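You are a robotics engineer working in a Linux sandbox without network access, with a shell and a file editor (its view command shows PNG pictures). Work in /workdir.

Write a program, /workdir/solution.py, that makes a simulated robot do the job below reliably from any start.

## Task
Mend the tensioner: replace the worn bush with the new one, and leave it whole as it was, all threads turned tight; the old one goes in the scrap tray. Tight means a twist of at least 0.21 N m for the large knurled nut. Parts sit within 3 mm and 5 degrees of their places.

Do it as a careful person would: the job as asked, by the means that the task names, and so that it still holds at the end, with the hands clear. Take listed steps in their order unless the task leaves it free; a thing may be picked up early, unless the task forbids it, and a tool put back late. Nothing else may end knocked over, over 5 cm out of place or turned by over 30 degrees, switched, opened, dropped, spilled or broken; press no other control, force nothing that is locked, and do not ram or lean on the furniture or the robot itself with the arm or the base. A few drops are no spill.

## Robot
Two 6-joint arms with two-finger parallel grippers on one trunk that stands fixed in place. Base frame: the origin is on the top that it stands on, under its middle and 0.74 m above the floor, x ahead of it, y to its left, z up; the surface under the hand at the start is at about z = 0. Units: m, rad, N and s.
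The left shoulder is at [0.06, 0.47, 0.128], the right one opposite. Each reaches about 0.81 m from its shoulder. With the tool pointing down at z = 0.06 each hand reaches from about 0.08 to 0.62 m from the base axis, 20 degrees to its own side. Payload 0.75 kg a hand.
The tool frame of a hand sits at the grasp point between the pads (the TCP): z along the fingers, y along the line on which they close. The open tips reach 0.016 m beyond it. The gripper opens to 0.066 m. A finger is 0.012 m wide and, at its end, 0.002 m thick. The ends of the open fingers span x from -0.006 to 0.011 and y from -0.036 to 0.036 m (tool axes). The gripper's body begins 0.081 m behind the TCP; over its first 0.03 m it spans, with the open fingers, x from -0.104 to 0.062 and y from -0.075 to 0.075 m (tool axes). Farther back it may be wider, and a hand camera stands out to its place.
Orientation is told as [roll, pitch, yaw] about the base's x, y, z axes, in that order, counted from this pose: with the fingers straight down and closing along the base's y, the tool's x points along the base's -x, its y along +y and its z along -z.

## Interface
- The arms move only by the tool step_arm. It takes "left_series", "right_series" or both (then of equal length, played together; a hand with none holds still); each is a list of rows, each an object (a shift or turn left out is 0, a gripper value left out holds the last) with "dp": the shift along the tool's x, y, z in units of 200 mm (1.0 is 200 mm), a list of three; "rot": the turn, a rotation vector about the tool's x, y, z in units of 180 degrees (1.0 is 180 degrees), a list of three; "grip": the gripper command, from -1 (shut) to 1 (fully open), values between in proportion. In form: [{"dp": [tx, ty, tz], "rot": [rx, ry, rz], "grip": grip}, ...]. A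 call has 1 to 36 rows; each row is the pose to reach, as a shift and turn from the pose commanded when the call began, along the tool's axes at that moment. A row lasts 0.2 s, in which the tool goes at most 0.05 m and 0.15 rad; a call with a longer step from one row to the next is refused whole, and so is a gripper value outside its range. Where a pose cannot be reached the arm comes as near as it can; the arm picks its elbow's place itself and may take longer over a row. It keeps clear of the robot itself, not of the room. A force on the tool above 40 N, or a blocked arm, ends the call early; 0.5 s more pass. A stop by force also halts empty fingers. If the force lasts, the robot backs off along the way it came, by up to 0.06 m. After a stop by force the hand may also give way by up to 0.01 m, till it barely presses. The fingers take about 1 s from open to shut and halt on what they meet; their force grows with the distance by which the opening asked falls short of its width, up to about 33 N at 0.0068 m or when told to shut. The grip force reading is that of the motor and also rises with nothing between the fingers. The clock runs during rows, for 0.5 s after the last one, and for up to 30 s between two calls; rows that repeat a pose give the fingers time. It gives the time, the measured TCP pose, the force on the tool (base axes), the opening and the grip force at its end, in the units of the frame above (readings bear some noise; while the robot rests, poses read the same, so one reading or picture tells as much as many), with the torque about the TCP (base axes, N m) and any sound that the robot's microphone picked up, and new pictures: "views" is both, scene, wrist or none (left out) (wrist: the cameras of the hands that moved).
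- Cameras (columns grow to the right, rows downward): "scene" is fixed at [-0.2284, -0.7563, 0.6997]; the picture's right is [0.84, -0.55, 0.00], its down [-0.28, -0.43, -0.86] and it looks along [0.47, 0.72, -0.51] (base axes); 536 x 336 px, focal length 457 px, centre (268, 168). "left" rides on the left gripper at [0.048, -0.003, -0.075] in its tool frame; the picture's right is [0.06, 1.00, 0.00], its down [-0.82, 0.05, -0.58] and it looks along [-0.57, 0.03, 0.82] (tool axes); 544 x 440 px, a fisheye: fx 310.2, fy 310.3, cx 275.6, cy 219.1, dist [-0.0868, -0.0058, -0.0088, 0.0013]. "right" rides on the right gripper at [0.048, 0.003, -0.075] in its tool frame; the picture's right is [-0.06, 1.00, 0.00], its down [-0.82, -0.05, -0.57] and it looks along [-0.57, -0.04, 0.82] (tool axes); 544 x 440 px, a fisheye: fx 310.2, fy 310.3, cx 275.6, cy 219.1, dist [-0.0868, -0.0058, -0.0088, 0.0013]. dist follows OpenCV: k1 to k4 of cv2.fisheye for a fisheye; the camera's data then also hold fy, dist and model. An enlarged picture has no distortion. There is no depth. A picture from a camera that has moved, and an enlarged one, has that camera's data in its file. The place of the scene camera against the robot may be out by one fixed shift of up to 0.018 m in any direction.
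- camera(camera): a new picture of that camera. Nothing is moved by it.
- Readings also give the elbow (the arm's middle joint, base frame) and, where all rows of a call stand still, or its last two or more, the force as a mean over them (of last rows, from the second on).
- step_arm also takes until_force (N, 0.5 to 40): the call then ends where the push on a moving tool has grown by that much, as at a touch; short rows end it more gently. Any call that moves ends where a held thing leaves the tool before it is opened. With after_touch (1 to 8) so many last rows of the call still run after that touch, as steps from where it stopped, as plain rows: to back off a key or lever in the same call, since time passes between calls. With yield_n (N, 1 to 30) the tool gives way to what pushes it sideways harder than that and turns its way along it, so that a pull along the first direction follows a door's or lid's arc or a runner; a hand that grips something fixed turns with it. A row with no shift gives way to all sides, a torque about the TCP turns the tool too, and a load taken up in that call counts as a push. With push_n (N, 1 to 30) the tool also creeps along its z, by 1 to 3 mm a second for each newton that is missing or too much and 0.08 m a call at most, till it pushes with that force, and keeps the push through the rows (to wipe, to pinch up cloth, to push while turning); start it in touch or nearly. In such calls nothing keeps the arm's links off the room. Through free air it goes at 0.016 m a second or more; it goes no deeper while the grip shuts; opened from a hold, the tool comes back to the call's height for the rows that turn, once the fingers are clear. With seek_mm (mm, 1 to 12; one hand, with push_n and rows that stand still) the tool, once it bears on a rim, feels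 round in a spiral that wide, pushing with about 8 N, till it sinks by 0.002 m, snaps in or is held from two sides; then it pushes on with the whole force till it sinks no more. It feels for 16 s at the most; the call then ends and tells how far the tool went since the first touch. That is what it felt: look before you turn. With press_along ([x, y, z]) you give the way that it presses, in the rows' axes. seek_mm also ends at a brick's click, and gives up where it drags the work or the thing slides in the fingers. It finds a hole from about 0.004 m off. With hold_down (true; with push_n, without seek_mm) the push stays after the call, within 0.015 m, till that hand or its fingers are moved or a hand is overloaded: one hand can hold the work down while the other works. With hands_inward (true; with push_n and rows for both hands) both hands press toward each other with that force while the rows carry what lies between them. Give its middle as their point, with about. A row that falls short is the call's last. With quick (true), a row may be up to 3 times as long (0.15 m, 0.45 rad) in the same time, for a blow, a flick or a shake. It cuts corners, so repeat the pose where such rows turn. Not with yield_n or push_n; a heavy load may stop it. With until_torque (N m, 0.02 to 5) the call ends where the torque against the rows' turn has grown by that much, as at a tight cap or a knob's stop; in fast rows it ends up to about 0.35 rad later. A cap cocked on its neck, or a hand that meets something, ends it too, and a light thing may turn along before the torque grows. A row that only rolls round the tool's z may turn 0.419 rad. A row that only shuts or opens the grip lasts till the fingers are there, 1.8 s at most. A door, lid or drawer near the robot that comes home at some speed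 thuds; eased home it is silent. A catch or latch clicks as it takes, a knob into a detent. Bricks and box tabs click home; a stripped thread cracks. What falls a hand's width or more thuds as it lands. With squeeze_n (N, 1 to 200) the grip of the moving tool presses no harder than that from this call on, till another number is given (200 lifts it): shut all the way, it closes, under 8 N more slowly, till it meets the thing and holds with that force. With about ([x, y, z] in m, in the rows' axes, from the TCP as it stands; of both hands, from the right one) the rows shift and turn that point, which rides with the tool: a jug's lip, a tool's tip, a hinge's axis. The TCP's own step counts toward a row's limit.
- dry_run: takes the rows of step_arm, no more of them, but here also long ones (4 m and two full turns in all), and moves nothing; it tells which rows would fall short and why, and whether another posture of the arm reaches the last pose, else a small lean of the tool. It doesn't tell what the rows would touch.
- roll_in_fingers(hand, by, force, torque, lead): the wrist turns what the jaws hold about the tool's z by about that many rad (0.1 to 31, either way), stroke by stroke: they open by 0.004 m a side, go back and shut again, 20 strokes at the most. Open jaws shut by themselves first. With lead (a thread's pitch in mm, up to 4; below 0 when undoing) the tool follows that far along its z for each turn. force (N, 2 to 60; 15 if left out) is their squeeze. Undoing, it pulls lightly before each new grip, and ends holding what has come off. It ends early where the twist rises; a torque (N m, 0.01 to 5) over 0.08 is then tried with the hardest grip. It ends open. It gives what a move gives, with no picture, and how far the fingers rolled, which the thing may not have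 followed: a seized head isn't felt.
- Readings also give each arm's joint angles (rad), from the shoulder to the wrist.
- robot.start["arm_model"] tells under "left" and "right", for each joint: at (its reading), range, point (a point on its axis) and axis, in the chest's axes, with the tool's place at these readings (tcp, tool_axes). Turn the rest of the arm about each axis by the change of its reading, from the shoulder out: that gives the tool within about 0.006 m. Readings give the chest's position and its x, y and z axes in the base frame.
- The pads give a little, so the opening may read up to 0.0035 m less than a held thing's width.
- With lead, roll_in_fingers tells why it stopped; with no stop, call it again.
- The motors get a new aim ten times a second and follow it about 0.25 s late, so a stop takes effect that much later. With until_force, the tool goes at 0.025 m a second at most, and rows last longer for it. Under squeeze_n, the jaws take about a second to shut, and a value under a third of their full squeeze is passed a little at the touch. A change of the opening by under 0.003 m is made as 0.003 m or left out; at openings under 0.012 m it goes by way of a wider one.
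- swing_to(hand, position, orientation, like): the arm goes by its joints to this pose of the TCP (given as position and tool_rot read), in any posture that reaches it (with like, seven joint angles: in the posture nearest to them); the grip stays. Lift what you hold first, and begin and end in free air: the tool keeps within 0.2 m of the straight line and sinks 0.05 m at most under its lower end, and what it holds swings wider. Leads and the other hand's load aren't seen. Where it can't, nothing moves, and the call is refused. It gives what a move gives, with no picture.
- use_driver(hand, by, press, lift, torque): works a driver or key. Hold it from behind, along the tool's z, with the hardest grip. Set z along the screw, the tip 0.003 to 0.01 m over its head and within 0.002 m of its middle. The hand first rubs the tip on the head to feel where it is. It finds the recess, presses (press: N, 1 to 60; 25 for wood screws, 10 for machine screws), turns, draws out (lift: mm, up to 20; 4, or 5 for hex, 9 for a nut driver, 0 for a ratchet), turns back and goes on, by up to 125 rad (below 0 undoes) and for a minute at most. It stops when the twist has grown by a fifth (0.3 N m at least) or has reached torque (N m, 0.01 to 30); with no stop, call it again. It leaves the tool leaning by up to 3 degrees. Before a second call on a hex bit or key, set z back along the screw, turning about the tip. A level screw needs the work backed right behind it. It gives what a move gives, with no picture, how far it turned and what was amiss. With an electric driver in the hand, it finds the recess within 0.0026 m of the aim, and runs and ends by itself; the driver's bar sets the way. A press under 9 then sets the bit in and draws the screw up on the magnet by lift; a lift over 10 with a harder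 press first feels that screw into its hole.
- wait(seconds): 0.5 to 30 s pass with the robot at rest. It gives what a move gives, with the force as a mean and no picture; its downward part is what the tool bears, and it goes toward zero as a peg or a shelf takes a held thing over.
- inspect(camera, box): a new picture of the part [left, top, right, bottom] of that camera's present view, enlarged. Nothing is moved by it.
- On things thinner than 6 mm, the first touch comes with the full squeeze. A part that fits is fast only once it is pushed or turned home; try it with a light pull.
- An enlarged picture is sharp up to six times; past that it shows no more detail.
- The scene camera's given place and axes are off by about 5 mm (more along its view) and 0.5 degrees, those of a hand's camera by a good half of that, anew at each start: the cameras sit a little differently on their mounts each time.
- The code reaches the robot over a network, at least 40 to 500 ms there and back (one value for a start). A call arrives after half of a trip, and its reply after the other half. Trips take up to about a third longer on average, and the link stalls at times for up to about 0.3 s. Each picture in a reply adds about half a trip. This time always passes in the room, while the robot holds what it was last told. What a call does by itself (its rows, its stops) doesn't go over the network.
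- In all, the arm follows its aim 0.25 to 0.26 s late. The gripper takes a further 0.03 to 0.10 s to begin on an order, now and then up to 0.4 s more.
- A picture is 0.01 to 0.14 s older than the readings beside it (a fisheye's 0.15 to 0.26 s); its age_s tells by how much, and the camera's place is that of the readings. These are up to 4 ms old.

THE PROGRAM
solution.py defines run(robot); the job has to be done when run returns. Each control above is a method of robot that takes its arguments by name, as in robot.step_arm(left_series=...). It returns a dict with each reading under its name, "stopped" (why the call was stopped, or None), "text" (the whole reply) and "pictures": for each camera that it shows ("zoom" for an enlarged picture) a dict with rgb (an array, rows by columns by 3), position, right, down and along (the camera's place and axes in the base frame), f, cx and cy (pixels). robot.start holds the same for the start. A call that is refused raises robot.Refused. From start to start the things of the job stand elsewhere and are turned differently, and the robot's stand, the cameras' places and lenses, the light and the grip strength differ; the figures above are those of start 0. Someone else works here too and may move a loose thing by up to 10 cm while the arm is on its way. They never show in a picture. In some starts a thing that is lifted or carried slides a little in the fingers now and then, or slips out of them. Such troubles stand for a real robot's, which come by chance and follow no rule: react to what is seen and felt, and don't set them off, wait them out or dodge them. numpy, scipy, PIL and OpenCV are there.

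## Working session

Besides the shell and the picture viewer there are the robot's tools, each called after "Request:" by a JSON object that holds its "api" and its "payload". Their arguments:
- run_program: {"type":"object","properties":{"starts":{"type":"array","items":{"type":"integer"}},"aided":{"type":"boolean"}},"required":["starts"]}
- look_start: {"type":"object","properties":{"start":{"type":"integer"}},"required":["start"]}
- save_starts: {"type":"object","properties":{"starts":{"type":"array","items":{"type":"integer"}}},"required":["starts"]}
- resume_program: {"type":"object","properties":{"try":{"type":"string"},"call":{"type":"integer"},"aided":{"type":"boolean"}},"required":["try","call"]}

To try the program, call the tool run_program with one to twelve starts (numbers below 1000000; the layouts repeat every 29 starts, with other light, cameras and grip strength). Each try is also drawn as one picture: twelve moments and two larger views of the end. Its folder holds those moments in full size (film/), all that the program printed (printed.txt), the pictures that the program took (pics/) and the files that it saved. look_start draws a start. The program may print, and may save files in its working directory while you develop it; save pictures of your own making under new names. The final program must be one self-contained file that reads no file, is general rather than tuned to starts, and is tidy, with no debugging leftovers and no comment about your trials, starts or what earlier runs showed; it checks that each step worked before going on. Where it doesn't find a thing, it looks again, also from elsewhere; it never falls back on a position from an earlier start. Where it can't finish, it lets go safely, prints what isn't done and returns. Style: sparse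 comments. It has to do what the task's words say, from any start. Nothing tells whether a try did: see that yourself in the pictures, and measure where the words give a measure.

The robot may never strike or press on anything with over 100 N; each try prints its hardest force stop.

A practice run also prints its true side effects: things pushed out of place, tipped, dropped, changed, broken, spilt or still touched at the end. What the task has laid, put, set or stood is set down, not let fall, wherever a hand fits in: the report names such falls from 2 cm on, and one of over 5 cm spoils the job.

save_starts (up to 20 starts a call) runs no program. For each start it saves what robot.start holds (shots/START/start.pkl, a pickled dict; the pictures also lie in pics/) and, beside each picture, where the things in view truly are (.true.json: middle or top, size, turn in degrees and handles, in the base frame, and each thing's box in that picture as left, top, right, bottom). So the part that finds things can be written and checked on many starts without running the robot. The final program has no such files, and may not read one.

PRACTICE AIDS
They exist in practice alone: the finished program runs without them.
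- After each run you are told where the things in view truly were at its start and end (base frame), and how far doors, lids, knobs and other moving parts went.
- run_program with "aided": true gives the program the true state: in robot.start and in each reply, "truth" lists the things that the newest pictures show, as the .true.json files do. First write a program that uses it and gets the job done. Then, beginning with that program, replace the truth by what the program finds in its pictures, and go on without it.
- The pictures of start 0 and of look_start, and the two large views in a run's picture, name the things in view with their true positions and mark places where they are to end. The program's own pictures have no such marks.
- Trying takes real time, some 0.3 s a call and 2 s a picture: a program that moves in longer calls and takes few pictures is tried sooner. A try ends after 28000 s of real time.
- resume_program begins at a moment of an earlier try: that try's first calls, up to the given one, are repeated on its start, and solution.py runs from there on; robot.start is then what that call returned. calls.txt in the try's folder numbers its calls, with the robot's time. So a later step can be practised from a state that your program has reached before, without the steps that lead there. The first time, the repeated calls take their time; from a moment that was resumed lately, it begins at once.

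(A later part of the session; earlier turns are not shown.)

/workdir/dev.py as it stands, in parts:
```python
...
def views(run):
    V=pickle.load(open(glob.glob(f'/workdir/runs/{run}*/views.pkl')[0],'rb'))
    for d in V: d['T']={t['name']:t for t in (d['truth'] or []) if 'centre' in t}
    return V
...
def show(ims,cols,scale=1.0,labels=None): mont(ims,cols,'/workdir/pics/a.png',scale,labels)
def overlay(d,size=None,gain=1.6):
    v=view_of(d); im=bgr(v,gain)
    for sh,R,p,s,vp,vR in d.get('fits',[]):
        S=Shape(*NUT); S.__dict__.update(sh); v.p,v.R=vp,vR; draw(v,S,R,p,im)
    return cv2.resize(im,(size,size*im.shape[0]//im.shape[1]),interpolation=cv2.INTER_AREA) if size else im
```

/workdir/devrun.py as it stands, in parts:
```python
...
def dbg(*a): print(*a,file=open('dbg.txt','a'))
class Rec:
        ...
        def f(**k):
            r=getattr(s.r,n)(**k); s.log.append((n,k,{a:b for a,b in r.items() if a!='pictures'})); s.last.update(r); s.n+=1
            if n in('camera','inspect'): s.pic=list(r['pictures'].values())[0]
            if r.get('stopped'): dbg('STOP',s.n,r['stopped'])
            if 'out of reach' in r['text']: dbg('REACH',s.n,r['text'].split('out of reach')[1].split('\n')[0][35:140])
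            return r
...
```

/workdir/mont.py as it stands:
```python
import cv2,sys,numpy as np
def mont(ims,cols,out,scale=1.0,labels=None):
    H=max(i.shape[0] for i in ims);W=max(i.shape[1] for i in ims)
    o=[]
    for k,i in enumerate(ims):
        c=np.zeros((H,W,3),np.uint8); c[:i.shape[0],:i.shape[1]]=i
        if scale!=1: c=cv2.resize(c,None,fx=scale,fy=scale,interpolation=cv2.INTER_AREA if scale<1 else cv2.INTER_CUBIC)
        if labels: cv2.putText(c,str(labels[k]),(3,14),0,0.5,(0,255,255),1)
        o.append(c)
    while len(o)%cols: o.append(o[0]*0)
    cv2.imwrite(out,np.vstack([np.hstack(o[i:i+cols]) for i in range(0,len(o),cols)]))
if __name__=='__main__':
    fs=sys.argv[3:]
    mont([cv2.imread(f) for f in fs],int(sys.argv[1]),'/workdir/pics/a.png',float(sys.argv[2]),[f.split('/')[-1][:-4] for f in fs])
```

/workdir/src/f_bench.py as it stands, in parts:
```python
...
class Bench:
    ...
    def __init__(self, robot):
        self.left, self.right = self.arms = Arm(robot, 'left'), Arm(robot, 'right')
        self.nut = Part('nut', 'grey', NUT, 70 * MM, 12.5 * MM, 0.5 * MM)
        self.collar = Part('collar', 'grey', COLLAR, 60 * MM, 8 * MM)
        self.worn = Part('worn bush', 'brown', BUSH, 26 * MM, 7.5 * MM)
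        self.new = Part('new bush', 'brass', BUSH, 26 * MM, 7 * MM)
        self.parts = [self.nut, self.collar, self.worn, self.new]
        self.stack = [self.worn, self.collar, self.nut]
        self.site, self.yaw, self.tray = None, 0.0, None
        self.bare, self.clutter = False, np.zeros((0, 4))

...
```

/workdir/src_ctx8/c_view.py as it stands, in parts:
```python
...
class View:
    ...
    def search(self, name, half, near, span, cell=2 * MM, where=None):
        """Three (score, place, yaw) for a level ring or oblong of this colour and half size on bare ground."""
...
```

```bash
cd /workdir && for d in runs/049_*; do echo "$d: $(grep -E '^##|STOP|REACH|Error' $d/dbg.txt | grep -v -E 'torque|left the tool|slipped' | sed -E 's/## //; s/ +/ /g; s/\.[0-9]+//g; s/new bush/B/' | cut -c1-60 | tr '\n' '|')"; done
```

```text
runs/049_start2059: no pick B|DROP B at [ -4 18 103] call 149|FAILED 233 no free place for the B|FAILED 241 no free place for the B|FAILED 249 no free place for the B|found B [171 191 0] 78 |found B [241 321 0] 78 |dislodged B [241 321 0] 78 |no pick B|stand_up B [241 321 0] 78 -137|stand_up B [278 400 -7] 0 -126|found B [284 404 0] 0 |RESULT B None 686|DROP nut at [-29 19 102] call 439|found nut [134 30 -1] 90 |found nut [ 57 250 -13] 0 |dislodged nut [ 57 250 -13] 0 |no pick nut|stand_up nut [ 57 250 -13] 0 -93|no pick nut|REACH 570 row 1 (row 1: the arm would meet the robot's body;|dislodged nut [ 12 364 -1] 0 |no pick nut|stand_up nut [ 12 364 -1] 0 -139|no pick nut|found nut [116 16 -1] 0 askew|no pick nut|found nut [182 128 -1 ] 90 |dislodged nut [182 128 -1 ] 90 |found nut [ 7 -53 -1] 90 |dislodged nut [ 7 -53 -1] 90 |no pick nut|stand_up nut [ 7 -53 -1] 90 -14|REACH 675 row 14 (row 14: the arm would meet the robot's bod|REACH 676 row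 1 (row 1: the arm would meet the robot's body;|dislodged nut [ 7 -53 -1] 0 |no pick nut|stand_up nut [ 7 -53 -1] 0 -14|REACH 678 row 1 (row 1: the arm would meet the robot's body;|REACH 679 row 1 (row 1: the arm would meet the robot's body;|no pick nut|REACH 682 row 1 (row 1: the arm would meet the robot's body;|REACH 683 row 1 (row 1: the arm would meet the robot's body;|dislodged nut [ 7 -53 -1] 0 askew|REACH 685 row 1 (row 1: the arm would meet the robot's body;|REACH 686 row 1 (row 1: the arm would meet the robot's body;|dislodged nut [ 7 -53 -1] 0 askew|REACH 688 row 1 (row 1: the arm would meet the robot's body;|REACH 689 row 1 (row 1: the arm would meet the robot's body;|dislodged nut [ 7 -53 -1] 0 askew|REACH 691 row 1 (row 1: the arm would meet the robot's body;|REACH 692 row 1 (row 1: the arm would meet the robot's body;|dislodged nut [ 7 -53 -1] 0 askew|REACH 694 row 1 (row 1: the arm would meet the robot's body;|REACH 695 row 1 (row 1: the arm would meet the robot's body;|dislodged nut [ 7 -53 -1] 0 askew|REACH 697 row 1 (row 1: the arm would meet the robot's body;|REACH 698 row 1 (row 1: the arm would meet the robot's body;|dislodged nut [ 7 -53 -1] 0 askew|REACH 700 row 1 (row 1: the arm would meet the robot's body;|REACH 701 row 1 (row 1: the arm would meet the robot's body;|dislodged nut [ 7 -53 -1] 0 askew|FAILED 701 could not pick up the nut|REACH 703 row 1 (row 1: the arm would meet the robot's body;|REACH 704 row 1 (row 1: the arm would meet the robot's body;|dislodged nut [ 7 -53 -1] 0 askew|REACH 706 row 1 (row 1: the arm would meet the robot's body;|REACH 707 row 1 (row 1: the arm would meet the robot's body;|dislodged nut [ 7 -53 -1] 0 askew|REACH 709 row 1 (row 1: the arm would meet the robot's body;|REACH 710 row 1 (row 1: the arm would meet the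 robot's body;|dislodged nut [ 7 -53 -1] 0 askew|REACH 712 row 1 (row 1: the arm would meet the robot's body;|REACH 713 row 1 (row 1: the arm would meet the robot's body;|dislodged nut [ 7 -53 -1] 0 askew|REACH 715 row 1 (row 1: the arm would meet the robot's body;|REACH 716 row 1 (row 1: the arm would meet the robot's body;|dislodged nut [ 7 -53 -1] 0 askew|REACH 718 row 1 (row 1: the arm would meet the robot's body;|REACH 719 row 1 (row 1: the arm would meet the robot's body;|dislodged nut [ 7 -53 -1] 0 askew|REACH 721 row 1 (row 1: the arm would meet the robot's body;|REACH 722 row 1 (row 1: the arm would meet the robot's body;|dislodged nut [ 7 -53 -1] 0 askew|REACH 724 row 1 (row 1: the arm would meet the robot's body;|REACH 725 row 1 (row 1: the arm would meet the robot's body;|dislodged nut [ 7 -53 -1] 0 askew|REACH 727 row 1 (row 1: the arm would meet the robot's body;|REACH 728 row 1 (row 1: the arm would meet the robot's body;|dislodged nut [ 7 -53 -1] 0 askew|REACH 730 row 1 (row 1: the arm would meet the robot's body;|REACH 731 row 1 (row 1: the arm would meet the robot's body;|dislodged nut [ 7 -53 -1] 0 askew|REACH 733 row 1 (row 1: the arm would meet the robot's body;|REACH 734 row 1 (row 1: the arm would meet the robot's body;|dislodged nut [ 7 -53 -1] 0 askew|REACH 736 row 1 (row 1: the arm would meet the robot's body;|REACH 737 row 1 (row 1: the arm would meet the robot's body;|dislodged nut [ 7 -53 -1] 0 askew|REACH 739 row 1 (row 1: the arm would meet the robot's body;|REACH 740 row 1 (row 1: the arm would meet the robot's body;|dislodged nut [ 7 -53 -1] 0 askew|REACH 742 row 1 (row 1: the arm would meet the robot's body;|REACH 743 row 1 (row 1: the arm would meet the robot's body;|dislodged nut [ 7 -53 -1] 0 askew|REACH 745 row 1 (row 1: the arm would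 meet the robot's body;|REACH 746 row 1 (row 1: the arm would meet the robot's body;|dislodged nut [ 7 -53 -1] 0 askew|REACH 748 row 1 (row 1: the arm would meet the robot's body;|REACH 749 row 1 (row 1: the arm would meet the robot's body;|dislodged nut [ 7 -53 -1] 0 askew|FAILED 749 could not pick up the nut|REACH 751 row 1 (row 1: the arm would meet the robot's body;|REACH 752 row 1 (row 1: the arm would meet the robot's body;|dislodged nut [ 7 -53 -1] 0 askew|REACH 754 row 1 (row 1: the arm would meet the robot's body;|REACH 755 row 1 (row 1: the arm would meet the robot's body;|dislodged nut [ 7 -53 -1] 0 askew|REACH 757 row 1 (row 1: the arm would meet the robot's body;|REACH 758 row 1 (row 1: the arm would meet the robot's body;|dislodged nut [ 7 -53 -1] 0 askew|REACH 760 row 1 (row 1: the arm would meet the robot's body;|REACH 761 row 1 (row 1: the arm would meet the robot's body;|dislodged nut [ 7 -53 -1] 0 askew|REACH 763 row 1 (row 1: the arm would meet the robot's body;|REACH 764 row 1 (row 1: the arm would meet the robot's body;|dislodged nut [ 7 -53 -1] 0 askew|REACH 766 row 1 (row 1: the arm would meet the robot's body;|REACH 767 row 1 (row 1: the arm would meet the robot's body;|dislodged nut [ 7 -53 -1] 0 askew|REACH 769 row 1 (row 1: the arm would meet the robot's body;|REACH 770 row 1 (row 1: the arm would meet the robot's body;|dislodged nut [ 7 -53 -1] 0 askew|REACH 772 row 1 (row 1: the arm would meet the robot's body;|REACH 773 row 1 (row 1: the arm would meet the robot's body;|dislodged nut [ 7 -53 -1] 0 askew|REACH 775 row 1 (row 1: the arm would meet the robot's body;|REACH 776 row 1 (row 1: the arm would meet the robot's body;|dislodged nut [ 7 -53 -1] 0 askew|REACH 778 row 1 (row 1: the arm would meet the robot's body;|REACH 779 row 1 (row 1: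 the arm would meet the robot's body;|dislodged nut [ 7 -53 -1] 0 askew|REACH 781 row 1 (row 1: the arm would meet the robot's body;|REACH 782 row 1 (row 1: the arm would meet the robot's body;|dislodged nut [ 7 -53 -1] 0 askew|REACH 784 row 1 (row 1: the arm would meet the robot's body;|REACH 785 row 1 (row 1: the arm would meet the robot's body;|dislodged nut [ 7 -53 -1] 0 askew|REACH 787 row 1 (row 1: the arm would meet the robot's body;|REACH 788 row 1 (row 1: the arm would meet the robot's body;|dislodged nut [ 7 -53 -1] 0 askew|REACH 790 row 1 (row 1: the arm would meet the robot's body;|REACH 791 row 1 (row 1: the arm would meet the robot's body;|dislodged nut [ 7 -53 -1] 0 askew|REACH 793 row 1 (row 1: the arm would meet the robot's body;|REACH 794 row 1 (row 1: the arm would meet the robot's body;|dislodged nut [ 7 -53 -1] 0 askew|REACH 796 row 1 (row 1: the arm would meet the robot's body;|REACH 797 row 1 (row 1: the arm would meet the robot's body;|dislodged nut [ 7 -53 -1] 0 askew|FAILED 797 could not pick up the nut|REACH 799 row 1 (row 1: the arm would meet the robot's body;|REACH 800 row 1 (row 1: the arm would meet the robot's body;|dislodged nut [ 7 -53 -1] 0 askew|REACH 802 row 1 (row 1: the arm would meet the robot's body;|REACH 803 row 1 (row 1: the arm would meet the robot's body;|dislodged nut [ 7 -53 -1] 0 askew|REACH 805 row 1 (row 1: the arm would meet the robot's body;|REACH 806 row 1 (row 1: the arm would meet the robot's body;|dislodged nut [ 7 -53 -1] 0 askew|REACH 808 row 1 (row 1: the arm would meet the robot's body;|REACH 809 row 1 (row 1: the arm would meet the robot's body;|dislodged nut [ 7 -53 -1] 0 askew|REACH 811 row 1 (row 1: the arm would meet the robot's body;|REACH 812 row 1 (row 1: the arm would meet the robot's body;|dislodged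 nut [ 7 -53 -1] 0 askew|REACH 814 row 1 (row 1: the arm would meet the robot's body;|REACH 815 row 1 (row 1: the arm would meet the robot's body;|dislodged nut [ 7 -53 -1] 0 askew|REACH 817 row 1 (row 1: the arm would meet the robot's body;|REACH 818 row 1 (row 1: the arm would meet the robot's body;|dislodged nut [ 7 -53 -1] 0 askew|REACH 820 row 1 (row 1: the arm would meet the robot's body;|REACH 821 row 1 (row 1: the arm would meet the robot's body;|dislodged nut [ 7 -53 -1] 0 askew|REACH 823 row 1 (row 1: the arm would meet the robot's body;|REACH 824 row 1 (row 1: the arm would meet the robot's body;|dislodged nut [ 7 -53 -1] 0 askew|REACH 826 row 1 (row 1: the arm would meet the robot's body;|REACH 827 row 1 (row 1: the arm would meet the robot's body;|dislodged nut [ 7 -53 -1] 0 askew|REACH 829 row 1 (row 1: the arm would meet the robot's body;|REACH 830 row 9 (row 9: the arm would meet the robot's body;|dislodged nut [ 7 -53 -1] 0 askew|REACH 832 row 4 (row 4: the arm would meet the robot's body;|REACH 833 row 1 (row 1: the arm would meet the robot's body;|found nut [188 127 -0] 90 |dislodged nut [188 127 -0] 90 |found nut [ 56 243 -1] 0 |dislodged nut [ 56 243 -1] 0 |no pick nut|stand_up nut [ 56 243 -1] 0 -3|found nut [166 117 -1] 90 |no pick nut|found nut [ 14 -36 3] 90 |dislodged nut [ 14 -36 3] 90 |no pick nut|stand_up nut [ 14 -36 3] 90 -15|REACH 949 row 15 (row 15: the arm would meet the robot's bod|REACH 950 row 1 (row 1: the arm would meet the robot's body;|dislodged nut [ 14 -36 -1] 0 |no pick nut|stand_up nut [ 14 -36 -1] 0 -15|FAILED 950 could not pick up the nut|found nut [184 43 -1] 90 |no pick nut|found nut [184 132 -1] 90 |dislodged nut [184 132 -1] 90 |no pick nut|stand_up nut [184 132 -1] 90 86|found nut [ 15 -39 -0] 90 |dislodged nut [ 15 -39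 -0] 90 |no pick nut|stand_up nut [ 15 -39 -0] 90 165|REACH 1051 row 19 (row 19: the arm would meet the robot's bo|REACH 1052 row 1 (row 1: the arm would meet the robot's body|dislodged nut [ 15 -39 -1] 0 |no pick nut|stand_up nut [ 15 -39 -1] 0 165|REACH 1054 row 1 (row 1: the arm would meet the robot's body|REACH 1055 row 1 (row 1: the arm would meet the robot's body|no pick nut|REACH 1058 row 1 (row 1: the arm would meet the robot's body|REACH 1059 row 1 (row 1: the arm would meet the robot's body|dislodged nut [ 15 -39 -1] 0 askew|REACH 1061 row 1 (row 1: the arm would meet the robot's body|REACH 1062 row 1 (row 1: the arm would meet the robot's body|dislodged nut [ 15 -39 -1] 0 askew|REACH 1064 row 1 (row 1: the arm would meet the robot's body|REACH 1065 row 1 (row 1: the arm would meet the robot's body|dislodged nut [ 15 -39 -1] 0 askew|REACH 1067 row 1 (row 1: the arm would meet the robot's body|REACH 1068 row 1 (row 1: the arm would meet the robot's body|dislodged nut [ 15 -39 -1] 0 askew|REACH 1070 row 1 (row 1: the arm would meet the robot's body|REACH 1071 row 1 (row 1: the arm would meet the robot's body|dislodged nut [ 15 -39 -1] 0 askew|REACH 1073 row 1 (row 1: the arm would meet the robot's body|REACH 1074 row 1 (row 1: the arm would meet the robot's body|dislodged nut [ 15 -39 -1] 0 askew|REACH 1076 row 1 (row 1: the arm would meet the robot's body|REACH 1077 row 1 (row 1: the arm would meet the robot's body|dislodged nut [ 15 -39 -1] 0 askew|REACH 1079 row 1 (row 1: the arm would meet the robot's body|REACH 1080 row 1 (row 1: the arm would meet the robot's body|dislodged nut [ 15 -39 -1] 0 askew|REACH 1082 row 1 (row 1: the arm would meet the robot's body|REACH 1083 row 1 (row 1: the arm would meet the robot's body|dislodged nut [ 15 -39 -1] 0 askew|REACH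 1085 row 1 (row 1: the arm would meet the robot's body|REACH 1086 row 1 (row 1: the arm would meet the robot's body|dislodged nut [ 15 -39 -1] 0 askew|REACH 1088 row 1 (row 1: the arm would meet the robot's body|REACH 1089 row 1 (row 1: the arm would meet the robot's body|dislodged nut [ 15 -39 -1] 0 askew|FAILED 1089 could not pick up the nut|REACH 1091 row 1 (row 1: the arm would meet the robot's body|REACH 1092 row 1 (row 1: the arm would meet the robot's body|dislodged nut [ 15 -39 -1] 0 askew|REACH 1094 row 1 (row 1: the arm would meet the robot's body|REACH 1095 row 1 (row 1: the arm would meet the robot's body|dislodged nut [ 15 -39 -1] 0 askew|REACH 1097 row 1 (row 1: the arm would meet the robot's body|REACH 1098 row 1 (row 1: the arm would meet the robot's body|dislodged nut [ 15 -39 -1] 0 askew|REACH 1100 row 1 (row 1: the arm would meet the robot's body|REACH 1101 row 1 (row 1: the arm would meet the robot's body|dislodged nut [ 15 -39 -1] 0 askew|REACH 1103 row 1 (row 1: the arm would meet the robot's body|REACH 1104 row 1 (row 1: the arm would meet the robot's body|dislodged nut [ 15 -39 -1] 0 askew|REACH 1106 row 1 (row 1: the arm would meet the robot's body|REACH 1107 row 1 (row 1: the arm would meet the robot's body|dislodged nut [ 15 -39 -1] 0 askew|REACH 1109 row 1 (row 1: the arm would meet the robot's body|REACH 1110 row 1 (row 1: the arm would meet the robot's body|dislodged nut [ 15 -39 -1] 0 askew|REACH 1112 row 1 (row 1: the arm would meet the robot's body|REACH 1113 row 1 (row 1: the arm would meet the robot's body|dislodged nut [ 15 -39 -1] 0 askew|REACH 1115 row 1 (row 1: the arm would meet the robot's body|REACH 1116 row 1 (row 1: the arm would meet the robot's body|dislodged nut [ 15 -39 -1] 0 askew|REACH 1118 row 1 (row 1: the arm would meet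 the robot's body|REACH 1119 row 1 (row 1: the arm would meet the robot's body|dislodged nut [ 15 -39 -1] 0 askew|REACH 1121 row 1 (row 1: the arm would meet the robot's body|REACH 1122 row 1 (row 1: the arm would meet the robot's body|dislodged nut [ 15 -39 -1] 0 askew|REACH 1124 row 1 (row 1: the arm would meet the robot's body|REACH 1125 row 1 (row 1: the arm would meet the robot's body|dislodged nut [ 15 -39 -1] 0 askew|REACH 1127 row 1 (row 1: the arm would meet the robot's body|REACH 1128 row 1 (row 1: the arm would meet the robot's body|dislodged nut [ 15 -39 -1] 0 askew|REACH 1130 row 1 (row 1: the arm would meet the robot's body|REACH 1131 row 1 (row 1: the arm would meet the robot's body|dislodged nut [ 15 -39 -1] 0 askew|REACH 1133 row 1 (row 1: the arm would meet the robot's body|REACH 1134 row 1 (row 1: the arm would meet the robot's body|dislodged nut [ 15 -39 -1] 0 askew|REACH 1136 row 1 (row 1: the arm would meet the robot's body|REACH 1137 row 1 (row 1: the arm would meet the robot's body|dislodged nut [ 15 -39 -1] 0 askew|FAILED 1137 could not pick up the nut|REACH 1139 row 1 (row 1: the arm would meet the robot's body|REACH 1140 row 1 (row 1: the arm would meet the robot's body|dislodged nut [ 15 -39 -1] 0 askew|REACH 1142 row 1 (row 1: the arm would meet the robot's body|REACH 1143 row 1 (row 1: the arm would meet the robot's body|dislodged nut [ 15 -39 -1] 0 askew|REACH 1145 row 1 (row 1: the arm would meet the robot's body|REACH 1146 row 1 (row 1: the arm would meet the robot's body|dislodged nut [ 15 -39 -1] 0 askew|REACH 1148 row 1 (row 1: the arm would meet the robot's body|REACH 1149 row 1 (row 1: the arm would meet the robot's body|dislodged nut [ 15 -39 -1] 0 askew|REACH 1151 row 1 (row 1: the arm would meet the robot's body|REACH 1152 row 1 (row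 1: the arm would meet the robot's body|dislodged nut [ 15 -39 -1] 0 askew|REACH 1154 row 1 (row 1: the arm would meet the robot's body|REACH 1155 row 1 (row 1: the arm would meet the robot's body|dislodged nut [ 15 -39 -1] 0 askew|REACH 1157 row 1 (row 1: the arm would meet the robot's body|REACH 1158 row 1 (row 1: the arm would meet the robot's body|dislodged nut [ 15 -39 -1] 0 askew|REACH 1160 row 1 (row 1: the arm would meet the robot's body|REACH 1161 row 1 (row 1: the arm would meet the robot's body|dislodged nut [ 15 -39 -1] 0 askew|REACH 1163 row 1 (row 1: the arm would meet the robot's body|REACH 1164 row 1 (row 1: the arm would meet the robot's body|dislodged nut [ 15 -39 -1] 0 askew|REACH 1166 row 1 (row 1: the arm would meet the robot's body|REACH 1167 row 1 (row 1: the arm would meet the robot's body|dislodged nut [ 15 -39 -1] 0 askew|REACH 1169 row 1 (row 1: the arm would meet the robot's body|REACH 1170 row 1 (row 1: the arm would meet the robot's body|dislodged nut [ 15 -39 -1] 0 askew|REACH 1172 row 1 (row 1: the arm would meet the robot's body|REACH 1173 row 1 (row 1: the arm would meet the robot's body|dislodged nut [ 15 -39 -1] 0 askew|REACH 1175 row 1 (row 1: the arm would meet the robot's body|REACH 1176 row 1 (row 1: the arm would meet the robot's body|dislodged nut [ 15 -39 -1] 0 askew|REACH 1178 row 1 (row 1: the arm would meet the robot's body|REACH 1179 row 1 (row 1: the arm would meet the robot's body|dislodged nut [ 15 -39 -1] 0 askew|REACH 1181 row 1 (row 1: the arm would meet the robot's body|REACH 1182 row 1 (row 1: the arm would meet the robot's body|dislodged nut [ 15 -39 -1] 0 askew|REACH 1184 row 1 (row 1: the arm would meet the robot's body|REACH 1185 row 1 (row 1: the arm would meet the robot's body|dislodged nut [ 15 -39 -1] 0 askew|FAILED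 1185 could not pick up the nut|REACH 1187 row 1 (row 1: the arm would meet the robot's body|REACH 1188 row 1 (row 1: the arm would meet the robot's body|dislodged nut [ 15 -39 -1] 0 askew|REACH 1190 row 1 (row 1: the arm would meet the robot's body|REACH 1191 row 1 (row 1: the arm would meet the robot's body|dislodged nut [ 15 -39 -1] 0 askew|REACH 1193 row 1 (row 1: the arm would meet the robot's body|REACH 1194 row 1 (row 1: the arm would meet the robot's body|dislodged nut [ 15 -39 -1] 0 askew|REACH 1196 row 1 (row 1: the arm would meet the robot's body|REACH 1197 row 1 (row 1: the arm would meet the robot's body|dislodged nut [ 15 -39 -1] 0 askew|REACH 1199 row 1 (row 1: the arm would meet the robot's body|REACH 1200 row 1 (row 1: the arm would meet the robot's body|dislodged nut [ 15 -39 -1] 0 askew|REACH 1202 row 1 (row 1: the arm would meet the robot's body|REACH 1203 row 1 (row 1: the arm would meet the robot's body|dislodged nut [ 15 -39 -1] 0 askew|REACH 1205 row 1 (row 1: the arm would meet the robot's body|REACH 1206 row 1 (row 1: the arm would meet the robot's body|dislodged nut [ 15 -39 -1] 0 askew|REACH 1208 row 1 (row 1: the arm would meet the robot's body|REACH 1209 row 1 (row 1: the arm would meet the robot's body|dislodged nut [ 15 -39 -1] 0 askew|REACH 1211 row 1 (row 1: the arm would meet the robot's body|REACH 1212 row 1 (row 1: the arm would meet the robot's body|dislodged nut [ 15 -39 -1] 0 askew|REACH 1214 row 1 (row 1: the arm would meet the robot's body|REACH 1215 row 1 (row 1: the arm would meet the robot's body|dislodged nut [ 15 -39 -1] 0 askew|REACH 1217 row 1 (row 1: the arm would meet the robot's body|REACH 1218 row 1 (row 1: the arm would meet the robot's body|dislodged nut [ 15 -39 -1] 0 askew|REACH 1220 row 1 (row 1: the arm would meet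 the robot's body|REACH 1221 row 1 (row 1: the arm would meet the robot's body|dislodged nut [ 15 -39 -1] 0 askew|REACH 1223 row 1 (row 1: the arm would meet the robot's body|REACH 1224 row 1 (row 1: the arm would meet the robot's body|dislodged nut [ 15 -39 -1] 0 askew|REACH 1226 row 1 (row 1: the arm would meet the robot's body|REACH 1227 row 1 (row 1: the arm would meet the robot's body|dislodged nut [ 15 -39 -1] 0 askew|REACH 1229 row 1 (row 1: the arm would meet the robot's body|REACH 1230 row 1 (row 1: the arm would meet the robot's body|dislodged nut [ 15 -39 -1] 0 askew|REACH 1232 row 1 (row 1: the arm would meet the robot's body|REACH 1233 row 1 (row 1: the arm would meet the robot's body|dislodged nut [ 15 -39 -1] 0 askew|FAILED 1233 could not pick up the nut|RESULT nut could not pick up the nut 1859|
< truncated lines 2-5 >
...ody;|dislodged B [-17 54 -1] 0 askew|REACH 471 row 1 (row 1: the arm would meet the robot's body;|REACH 472 row 1 (row 1: the arm would meet the robot's body;|REACH 474 row 1 (row 1: the arm would meet the robot's body;|dislodged B [-18 54 -1] 0 askew|REACH 476 row 1 (row 1: the arm would meet the robot's body;|REACH 477 row 1 (row 1: the arm would meet the robot's body;|REACH 479 row 1 (row 1: the arm would meet the robot's body;|dislodged B [-16 56 -1] 0 askew|REACH 481 row 1 (row 1: the arm would meet the robot's body;|REACH 482 row 1 (row 1: the arm would meet the robot's body;|REACH 484 row 1 (row 1: the arm would meet the robot's body;|dislodged B [-16 55 -1] 0 askew|REACH 486 row 1 (row 1: the arm would meet the robot's body;|REACH 487 row 1 (row 1: the arm would meet the robot's body;|REACH 489 row 1 (row 1: the arm would meet the robot's body;|dislodged B [-17 55 -1] 0 askew|FAILED 489 could not pick up the B|REACH 491 row 1 (row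 1: the arm would meet the robot's body;|REACH 492 row 1 (row 1: the arm would meet the robot's body;|REACH 494 row 1 (row 1: the arm would meet the robot's body;|dislodged B [-17 54 -1] 0 askew|REACH 496 row 1 (row 1: the arm would meet the robot's body;|REACH 497 row 1 (row 1: the arm would meet the robot's body;|REACH 499 row 1 (row 1: the arm would meet the robot's body;|dislodged B [-18 54 -1] 0 askew|REACH 501 row 1 (row 1: the arm would meet the robot's body;|REACH 502 row 1 (row 1: the arm would meet the robot's body;|REACH 504 row 1 (row 1: the arm would meet the robot's body;|dislodged B [-16 56 -1] 0 askew|REACH 506 row 1 (row 1: the arm would meet the robot's body;|REACH 507 row 1 (row 1: the arm would meet the robot's body;|REACH 509 row 1 (row 1: the arm would meet the robot's body;|dislodged B [-16 55 -1] 0 askew|REACH 511 row 1 (row 1: the arm would meet the robot's body;|REACH 512 row 1 (row 1: the arm would meet the robot's body;|REACH 514 row 1 (row 1: the arm would meet the robot's body;|dislodged B [-17 55 -1] 0 askew|REACH 516 row 1 (row 1: the arm would meet the robot's body;|REACH 517 row 1 (row 1: the arm would meet the robot's body;|REACH 519 row 1 (row 1: the arm would meet the robot's body;|dislodged B [-17 54 -1] 0 askew|REACH 521 row 1 (row 1: the arm would meet the robot's body;|REACH 522 row 1 (row 1: the arm would meet the robot's body;|REACH 524 row 1 (row 1: the arm would meet the robot's body;|dislodged B [-18 56 -1] 0 askew|REACH 526 row 1 (row 1: the arm would meet the robot's body;|REACH 527 row 1 (row 1: the arm would meet the robot's body;|REACH 529 row 1 (row 1: the arm would meet the robot's body;|dislodged B [-16 56 -1] 0 askew|REACH 531 row 1 (row 1: the arm would meet the robot's body;|REACH 532 row 1 (row 1: the arm would meet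 the robot's body;|REACH 534 row 1 (row 1: the arm would meet the robot's body;|dislodged B [-16 55 -1] 0 askew|REACH 536 row 1 (row 1: the arm would meet the robot's body;|REACH 537 row 1 (row 1: the arm would meet the robot's body;|REACH 539 row 1 (row 1: the arm would meet the robot's body;|dislodged B [-17 55 -1] 0 askew|REACH 541 row 1 (row 1: the arm would meet the robot's body;|REACH 542 row 1 (row 1: the arm would meet the robot's body;|REACH 544 row 1 (row 1: the arm would meet the robot's body;|dislodged B [-17 54 -1] 0 askew|REACH 546 row 1 (row 1: the arm would meet the robot's body;|REACH 547 row 1 (row 1: the arm would meet the robot's body;|REACH 549 row 1 (row 1: the arm would meet the robot's body;|dislodged B [-18 54 -1] 0 askew|REACH 551 row 1 (row 1: the arm would meet the robot's body;|REACH 552 row 1 (row 1: the arm would meet the robot's body;|REACH 554 row 1 (row 1: the arm would meet the robot's body;|dislodged B [-16 56 -1] 0 askew|REACH 556 row 1 (row 1: the arm would meet the robot's body;|REACH 557 row 1 (row 1: the arm would meet the robot's body;|REACH 559 row 1 (row 1: the arm would meet the robot's body;|dislodged B [-16 55 -1] 0 askew|REACH 561 row 1 (row 1: the arm would meet the robot's body;|REACH 562 row 1 (row 1: the arm would meet the robot's body;|REACH 564 row 1 (row 1: the arm would meet the robot's body;|dislodged B [-17 55 -1] 0 askew|REACH 566 row 1 (row 1: the arm would meet the robot's body;|REACH 567 row 1 (row 1: the arm would meet the robot's body;|REACH 569 row 1 (row 1: the arm would meet the robot's body;|dislodged B [-17 54 -1] 0 askew|FAILED 569 could not pick up the B|REACH 571 row 1 (row 1: the arm would meet the robot's body;|REACH 572 row 1 (row 1: the arm would meet the robot's body;|REACH 574 row 1 (row 1: the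 arm would meet the robot's body;|dislodged B [-18 54 -1] 0 askew|REACH 576 row 1 (row 1: the arm would meet the robot's body;|REACH 577 row 1 (row 1: the arm would meet the robot's body;|REACH 579 row 1 (row 1: the arm would meet the robot's body;|dislodged B [-16 56 -1] 0 askew|REACH 581 row 1 (row 1: the arm would meet the robot's body;|REACH 582 row 2 (row 2: the arm would meet the robot's body;|REACH 584 row 1 (row 1: the arm would meet the robot's body;|dislodged B [-16 55 -1] 0 askew|REACH 586 row 2 (row 2: the arm would meet the robot's body;|REACH 587 row 1 (row 1: the arm would meet the robot's body;|REACH 589 row 1 (row 1: the arm would meet the robot's body;|dislodged B [-17 55 -1] 0 askew|REACH 591 row 2 (row 2: the arm would meet the robot's body;|REACH 592 row 1 (row 1: the arm would meet the robot's body;|REACH 594 row 1 (row 1: the arm would meet the robot's body;|dislodged B [-17 54 -1] 0 askew|REACH 596 row 2 (row 2: the arm would meet the robot's body;|REACH 597 row 1 (row 1: the arm would meet the robot's body;|REACH 599 row 1 (row 1: the arm would meet the robot's body;|dislodged B [-18 54 -1] 0 askew|REACH 601 row 1 (row 1: the arm would meet the robot's body;|REACH 602 row 1 (row 1: the arm would meet the robot's body;|REACH 604 row 1 (row 1: the arm would meet the robot's body;|dislodged B [-16 56 -1] 0 askew|REACH 606 row 2 (row 2: the arm would meet the robot's body;|REACH 607 row 1 (row 1: the arm would meet the robot's body;|REACH 609 row 1 (row 1: the arm would meet the robot's body;|dislodged B [-16 55 -1] 0 askew|REACH 611 row 2 (row 2: the arm would meet the robot's body;|REACH 612 row 1 (row 1: the arm would meet the robot's body;|REACH 614 row 1 (row 1: the arm would meet the robot's body;|dislodged B [-17 55 -1] 0 askew|REACH 616 row 2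 (row 2: the arm would meet the robot's body;|REACH 617 row 1 (row 1: the arm would meet the robot's body;|REACH 619 row 1 (row 1: the arm would meet the robot's body;|dislodged B [-17 54 -1] 0 askew|REACH 621 row 2 (row 2: the arm would meet the robot's body;|REACH 622 row 1 (row 1: the arm would meet the robot's body;|REACH 624 row 1 (row 1: the arm would meet the robot's body;|dislodged B [-18 54 -1] 0 askew|REACH 626 row 1 (row 1: the arm would meet the robot's body;|REACH 627 row 1 (row 1: the arm would meet the robot's body;|REACH 629 row 1 (row 1: the arm would meet the robot's body;|dislodged B [-16 56 -1] 0 askew|REACH 631 row 1 (row 1: the arm would meet the robot's body;|REACH 632 row 1 (row 1: the arm would meet the robot's body;|REACH 634 row 1 (row 1: the arm would meet the robot's body;|dislodged B [-16 55 -1] 0 askew|REACH 636 row 1 (row 1: the arm would meet the robot's body;|REACH 637 row 1 (row 1: the arm would meet the robot's body;|REACH 639 row 1 (row 1: the arm would meet the robot's body;|dislodged B [-17 55 -1] 0 askew|REACH 641 row 1 (row 1: the arm would meet the robot's body;|REACH 642 row 1 (row 1: the arm would meet the robot's body;|REACH 644 row 1 (row 1: the arm would meet the robot's body;|dislodged B [-17 54 -1] 0 askew|REACH 646 row 1 (row 1: the arm would meet the robot's body;|REACH 647 row 1 (row 1: the arm would meet the robot's body;|REACH 649 row 1 (row 1: the arm would meet the robot's body;|dislodged B [-18 54 -1] 0 askew|FAILED 649 could not pick up the B|RESULT B could not pick up the new bush 636|
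runs/049_start2079: DROP B at [ 54 -24 100] call 138|found B [221 13 -0] 78 |stand_up B [ 11 225 -1] 0 -167|RESULT B None 322|DROP nut at [-36 5 103] call 249|found nut [ 74 118 0] 0 |no pick nut|RESULT nut None 441|DROP B at [-36 58 103 ] call 345|found B [124 179 0] 78 |stand_up B [ 29 244 2] 0 11|RESULT B None 576|DROP collar at [-9 52 98] call 453|found collar [181 209 -2] 0 |RESULT collar None 672|DROP B at [-80 25 101] call 539|found B [ 92 134 0] 0 |found B [ 49 225 0] 0 |found B [ 78 238 -0] 78 |found B [ 97 179 0] 180 |stand_up B [ 18 167 2] 78 16|stand_up B [ 4 174 3] 0 15|RESULT B None 937|DROP B at [-32 51 101] call 746|found B [ 89 191 0] 180 |stand_up B [ 16 168 4] 78 16|stand_up B [ 1 171 3 ] 0 14|RESULT B None 1117|
runs/049_start2080: found B [181 83 -2] 0 |DROP B at [-19 30 103] call 278|FAILED 421 no free place for the B|FAILED 429 no free place for the B|FAILED 437 no free place for the B|FAILED 445 no free place for the B|FAILED 453 no free place for the B|FAILED 461 no free place for the B|FAILED 469 no free place for the B|RESULT B no free place for the new bush 650|FAILED 477 no free place for the B|
runs/049_start2085: DROP B at [ 40 15 106] call 147|FAILED 227 no free place for the B|FAILED 235 no free place for the B|FAILED 243 no free place for the B|FAILED 253 no free place for the B|STOP 260 stopped in row 7 (left hand): the force on the tool|STOP 261 stopped in row 2 (left hand): the force on the tool|FAILED 261 the left arm did not get where it was sent|STOP 262 stopped in row 2 (left hand): the force on the tool|STOP 263 stopped in row 3 (left hand): the force on the tool|FAILED 263 the left arm did not get where it was sent|STOP 264 stopped in row 2 (left hand): the force on the tool|STOP 265 stopped in row 2 (left hand): the force on the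 tool|FAILED 265 the left arm did not get where it was sent|STOP 266 stopped in row 3 (left hand): the force on the tool|STOP 267 stopped in row 3 (left hand): the force on the tool|FAILED 267 the left arm did not get where it was sent|RESULT B the left arm did not get where it was sent 356|STOP 268 stopped in row 2 (left hand): the force on the tool|STOP 269 stopped in row 3 (left hand): the force on the tool|FAILED 269 the left arm did not get where it was sent|
```

```bash
cd /workdir
cat > S.py <<'E'
#!/usr/bin/env python3
import sys,glob,re
cap=int(sys.argv[2]) if len(sys.argv)>2 else 600
for d in sorted(glob.glob('runs/%s*'%sys.argv[1])):
    out=[]
    for l in open(d+'/dbg.txt'):
        if not re.match(r'##|STOP|REACH|\w*Error',l) or re.search('torque|left the tool',l): continue
        l=re.sub(r' +',' ',l.strip().replace('## ','').replace('new bush','B').replace('worn bush','W').replace('[ ','['))
        if not l.startswith('twist'): l=re.sub(r'\.\d*','',l)
        if l.startswith(('STOP','REACH')): l=' '.join(l.split()[:2])
        l=l.replace(' slipped out of the fingers',' slipped')[:52]
        key=re.sub(r'[-\d ]','',l)
        if key in [o[0] for o in out[-2:]] and l.startswith(('STOP','REACH')): continue
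        out.append((key,l))
    s='|'.join(o[1] for o in out)
    print(d[5:].replace('_start','_'),s[:cap]+('...' if len(s)>cap else ''))
E
chmod +x S.py; ./S.py 049_start2065 700; ./S.py 049_start2073 900; grep -n -A3 'REACH' runs/049_start2073/dbg.txt | grep -E 'goto|REACH' | head -12 | cut -c1-170
```

```text
049_2065 DROP B at [40 41 104] call 168|FAILED 169 the B slipped|FAILED 246 no free place for the B|FAILED 254 no free place for the B|FAILED 262 no free place for the B|FAILED 270 no free place for the B|FAILED 278 no free place for the B|FAILED 285 the B slipped|found B [257 75 15] 0|RESULT B None 390|DROP nut at [-48 54 104] call 337|FAILED 338 the nut slipped|found nut [160 176 0] 0|RESULT nut None 440|DROP B at [-18 3 102] call 388|FAILED 389 the B slipped|FAILED 473 no grip on the B|FAILED 477 lost the way to the tensioner|FAILED 480 lost the way to the tensioner|FAILED 558 no grip on the B|FAILED 562 lost the way to the tensioner|FAILED 565 lost the way to the tensioner|FAILED 568 lost the way...
049_2073 DROP B at [-42 40 106] call 140|FAILED 141 the B slipped|FAILED 229 no free place for the B|FAILED 237 no free place for the B|FAILED 242 the B slipped|found B [-18 59 -0 ] 78|REACH 256|dislodged B [-11 57 -1] 0|no pick B|stand_up B [-11 57 -1] 0 160|REACH 259|no pick B|dislodged B [-11 57 -1] 0 askew|REACH 266|dislodged B [-17 54 -1] 0 askew|dislodged B [-16 54 -1] 0 askew|REACH 276|dislodged B [-16 56 -1] 0 askew|dislodged B [-16 55 -1] 0 askew|REACH 286|dislodged B [-17 55 -1] 0 askew|dislodged B [-17 54 -1] 0 askew|REACH 296|dislodged B [-16 54 -1] 0 askew|dislodged B [-16 56 -1] 0 askew|REACH 306|dislodged B [-16 55 -1] 0 askew|dislodged B [-17 55 -1] 0 askew|REACH 316|dislodged B [-17 54 -1] 0 askew|dislodged B [-18 54 -1] 0 askew|REACH 326|dislodged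 B [-16 56 -1] 0 askew|FAILED 329 could not pick up the B|REACH 331|dislodged B [-16 55 -1] 0 askew|dislodged B [-17 55 -1] 0 askew|RE...
189:REACH 256  row 7 (row 7: the arm would meet the robot's body; short by 0.005 m and 0.0 rad)
190:REACH 257  row 1 (row 1: the arm would meet the robot's body; short by 0.023 m and 0.035 rad)
191- goto False [51.4  -9.78 40.19] l #257 t345 p[ 40.2  47.4 163.7] w55.5 F[-0.3  1.9  1.9] T[0.14 0.08 0.02]
195:REACH 259  row 1 (row 1: the arm would meet the robot's body; short by 0.013 m and 0.105 rad)
196:REACH 260  row 1 (row 1: the arm would meet the robot's body; short by 0.013 m and 0.105 rad)
197- goto False [51.73 -7.82 23.77] l #260 t348 p[ 40.2  47.4 163.3] w55.5 F[0.3 1.3 1.9] T[ 0.12  0.02 -0.02]
199:REACH 263  row 1 (row 1: the arm would meet the robot's body; short by 0.004 m and 0.122 rad)
200:REACH 264  row 9 (row 9: the arm would meet the robot's body; short by 0.002 m and 0.087 rad)
201- goto False [37.52 -7.99 29.54] l #264 t353 p[ 26.3  49.2 153. ] w55.5 F[-1.7 -9.9  0.5] T[ 0.18 -0.09 -0.01]
203:REACH 266  row 7 (row 7: the arm would meet the robot's body; short by 0.003 m and 0.07 rad)
204:REACH 267  row 1 (row 1: the arm would meet the robot's body; short by 0.008 m and 0.087 rad)
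205- goto False [ 6.5  -2.21  9.85] l #267 t356 p[ -4.7  55.  133.4] w55.5 F[ 0.1 -2.5 -0.6] T[ 0.02 -0.03 -0.06]
```

```bash
cd /workdir && cat dev.py off.py | cut -c1-220; python3 - <<'E'
import pickle
L=pickle.load(open('runs/049_start2073/log.pkl','rb'))
for i in (471,472):
    print(L[i][0],len(L[i][1]['left_series']),L[i][2]['text'][:520].replace('\n',' / '))
E
```

```text
import pickle,glob,sys,time
for _f in sorted(glob.glob('/workdir/src/*.py')): exec(compile(open(_f).read(),_f,'exec'))
from mont import mont
np.set_printoptions(precision=2,suppress=True,linewidth=200)
def bgr(v,gain=1.5): return np.clip(v.rgb[...,::-1]*gain,0,255).astype('u1').copy()
def dots(im,uv,col=(0,255,0),r=10):
    for u in np.reshape(uv,(-1,2)): cv2.circle(im,tuple(np.round(np.clip(u,-1e4,1e4)*16).astype(int)),r,col,-1,cv2.LINE_AA,4)
    return im
def draw(v,shape,R,p,im=None,col=(0,255,0)): return dots(bgr(v) if im is None else im,v.outline(shape,R,p)[2],col)
def view_of(d,lean=None):
    R=d['R'] if lean is None else lean@d['lean'].T@d['R']; lean=d['lean'] if lean is None else lean
    return View(d['pic'],d['p']+R@d['camera'],lean,hand_cover(R,d['camera'],d['width']))
def views(run):
    V=pickle.load(open(glob.glob(f'/workdir/runs/{run}*/views.pkl')[0],'rb'))
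    for d in V: d['T']={t['name']:t for t in (d['truth'] or []) if 'centre' in t}
    return V
def runs(prefix): return sorted(f.split('/')[-1] for f in glob.glob(f'/workdir/runs/{prefix}*'))
def show(ims,cols,scale=1.0,labels=None): mont(ims,cols,'/workdir/pics/a.png',scale,labels)
def overlay(d,size=None,gain=1.6):
    v=view_of(d); im=bgr(v,gain)
    for sh,R,p,s,vp,vR in d.get('fits',[]):
        S=Shape(*NUT); S.__dict__.update(sh); v.p,v.R=vp,vR; draw(v,S,R,p,im)
    return cv2.resize(im,(size,size*im.shape[0]//im.shape[1]),interpolation=cv2.INTER_AREA) if size else im
from dev import *
class Fake:
    Refused=Exception
def job(run,n=None):
    f=Fake(); f.start=pickle.load(open(f'runs/{run}/base.pkl','rb')); J=Job(f); St=pickle.load(open(f'runs/{run}/states.pkl','rb'))
    S=pickle.loads(St[max(St) if n is None else n])
    for A,d in zip(J.arms,S['arms']): A.__dict__.update(d); A.held=None
    for P,d in zip(J.parts,S['parts']): P.__dict__.update(d); P.lay(P.slant)
    J.stack=[J.parts[i] for i in S['stack']]; J.__dict__.update(S['rest']); return J
step_arm 9 time_s: 506.1 / left_position: [-0.0163, 0.0521, 0.1307] / left_tool_rot: [0.017, -0.046, -1.436] / left_wrist_force: [0.1, 0.1, 0.7] / left_torque: [-0.12, 0.12, 0.07] / left_gripper_width: 0.0555 / left_grasp_force: 0.1 / left_joint angles: [1.766, 0.234, 0.0, 1.593, -0.033, 1.279, 0.337] / left_elbow: [0.0351, 0.3449, 0.406] / left hand out of reach, approached as far as the arm can: row 1 (row 1: the arm would meet the robot's body; short by 0.001 m and 0.07 rad) / right_position: [0.3006, -0.3104, 0.3016] / right_tool_rot: [0.012, 
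step_arm 10 time_s: 507.0 / left_position: [-0.0163, 0.0522, 0.1306] / left_tool_rot: [0.017, -0.046, -1.436] / left_wrist_force: [0.6, -0.1, 0.7] / left_torque: [-0.13, 0.08, -0.02] / left_gripper_width: 0.0555 / left_grasp_force: 0.0 / left_joint angles: [1.766, 0.234, 0.0, 1.593, -0.033, 1.279, 0.337] / left_elbow: [0.0351, 0.3449, 0.406] / left hand out of reach, approached as far as the arm can: row 1 (row 1: the arm would meet the robot's body; short by 0.002 m and 0.105 rad) / right_position: [0.3006, -0.3104, 0.3016] / right_tool_rot: [0.01
```

```bash
cd /workdir && grep -n -E 'sight v.*nut True|## (found|DROP|dislo)| set |close' runs/049_start2059/dbg.txt | sed -n '/DROP nut/,$p' | grep -v askew | head -30 | cut -c1-125
```

```text
344:## DROP nut at [-29.41  19.42 102.24] call 439
421:  sight v107 nut True [131.76  37.47  -1.09] [ 3.04 -7.22 -0.68] slant 90 yaw -93 0.40
422:## found nut [134.8   30.25  -1.78] 90.0 
455:  sight v119 nut True [ 61.6  247.05  -1.09] [ -4.45   3.48 -12.27] slant 0 yaw -93 0.55
456:## found nut [ 57.15 250.53 -13.37] 0.0 
457:## dislodged nut [ 57.15 250.53 -13.37] 0.0 
466:  sight v124 nut True [ 22.75 374.13  -1.09] [-1.51 -6.81 -1.17] slant 90 yaw -139 0.42
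471:## dislodged nut [ 12.84 364.92  -1.09] 0.0 
480:  sight v130 nut True [ 28.44 226.52  -1.09] [ 6.51 -3.73 -5.83] slant 0 yaw -139 0.35
529:  sight v161 nut True [181.34 121.18  -1.09] [ 1.44  7.02 -0.61] slant 90 yaw -94 0.37
530:## found nut [182.79 128.21  -1.7 ] 90.0 
531:## dislodged nut [182.79 128.21  -1.7 ] 90.0 
564:  sight v171 nut True [ 13.59 -48.99  -1.09] [-6.34 -4.15 -0.02] slant 90 yaw -14 0.37
565:## found nut [  7.25 -53.15  -1.12] 90.0 
566:## dislodged nut [  7.25 -53.15  -1.12] 90.0 
572:## dislodged nut [  7.25 -53.15  -1.09] 0.0 
806:  sight v186 nut True [181.6  131.6   -1.09] [ 6.96 -4.12  0.78] slant 90 yaw -3 0.54
807:## found nut [188.56 127.48  -0.31] 90.0 
808:## dislodged nut [188.56 127.48  -0.31] 90.0 
829:  sight v190 nut True [ 55.36 250.28  -1.09] [ 1.21 -6.97 -0.17] slant 0 yaw -3 0.39
830:## found nut [ 56.56 243.31  -1.27] 0.0 
831:## dislodged nut [ 56.56 243.31  -1.27] 0.0 
859:  sight v210 nut True [172.16 110.91  -1.09] [-5.92  6.54 -0.87] slant 90 yaw -94 0.49
860:## found nut [166.25 117.45  -1.97] 90.0 
894:  sight v220 nut True [ 15.05 -47.75  -1.09] [-0.11 11.12  4.53] slant 90 yaw -15 0.41
895:## found nut [ 14.94 -36.63   3.44] 90.0 
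896:## dislodged nut [ 14.94 -36.63   3.44] 90.0 
902:## dislodged nut [ 14.94 -36.63  -1.09] 0.0 
931:  sight v239 nut True [177.6   37.6   -1.09] [ 6.96  5.89 -0.2 ] slant 90 yaw -3 0.42
932:## found nut [184.56  43.49  -1.29] 90.0 
```

```bash
cd /workdir && python3 - <<'E'
from dev import *
V=views('049_start2059'); ims=[]; L=[]
for i in (107,119,124,130,161,171,186,220):
    d=V[i]; d['fits']=[max(d['fits'],key=lambda f:f[3])]; ims.append(cv2.resize(overlay(d),(250,250),interpolation=cv2.INTER_AREA)); L.append(str(i))
show(ims,4,1.0,L)
E
```

```text
(no output)
```

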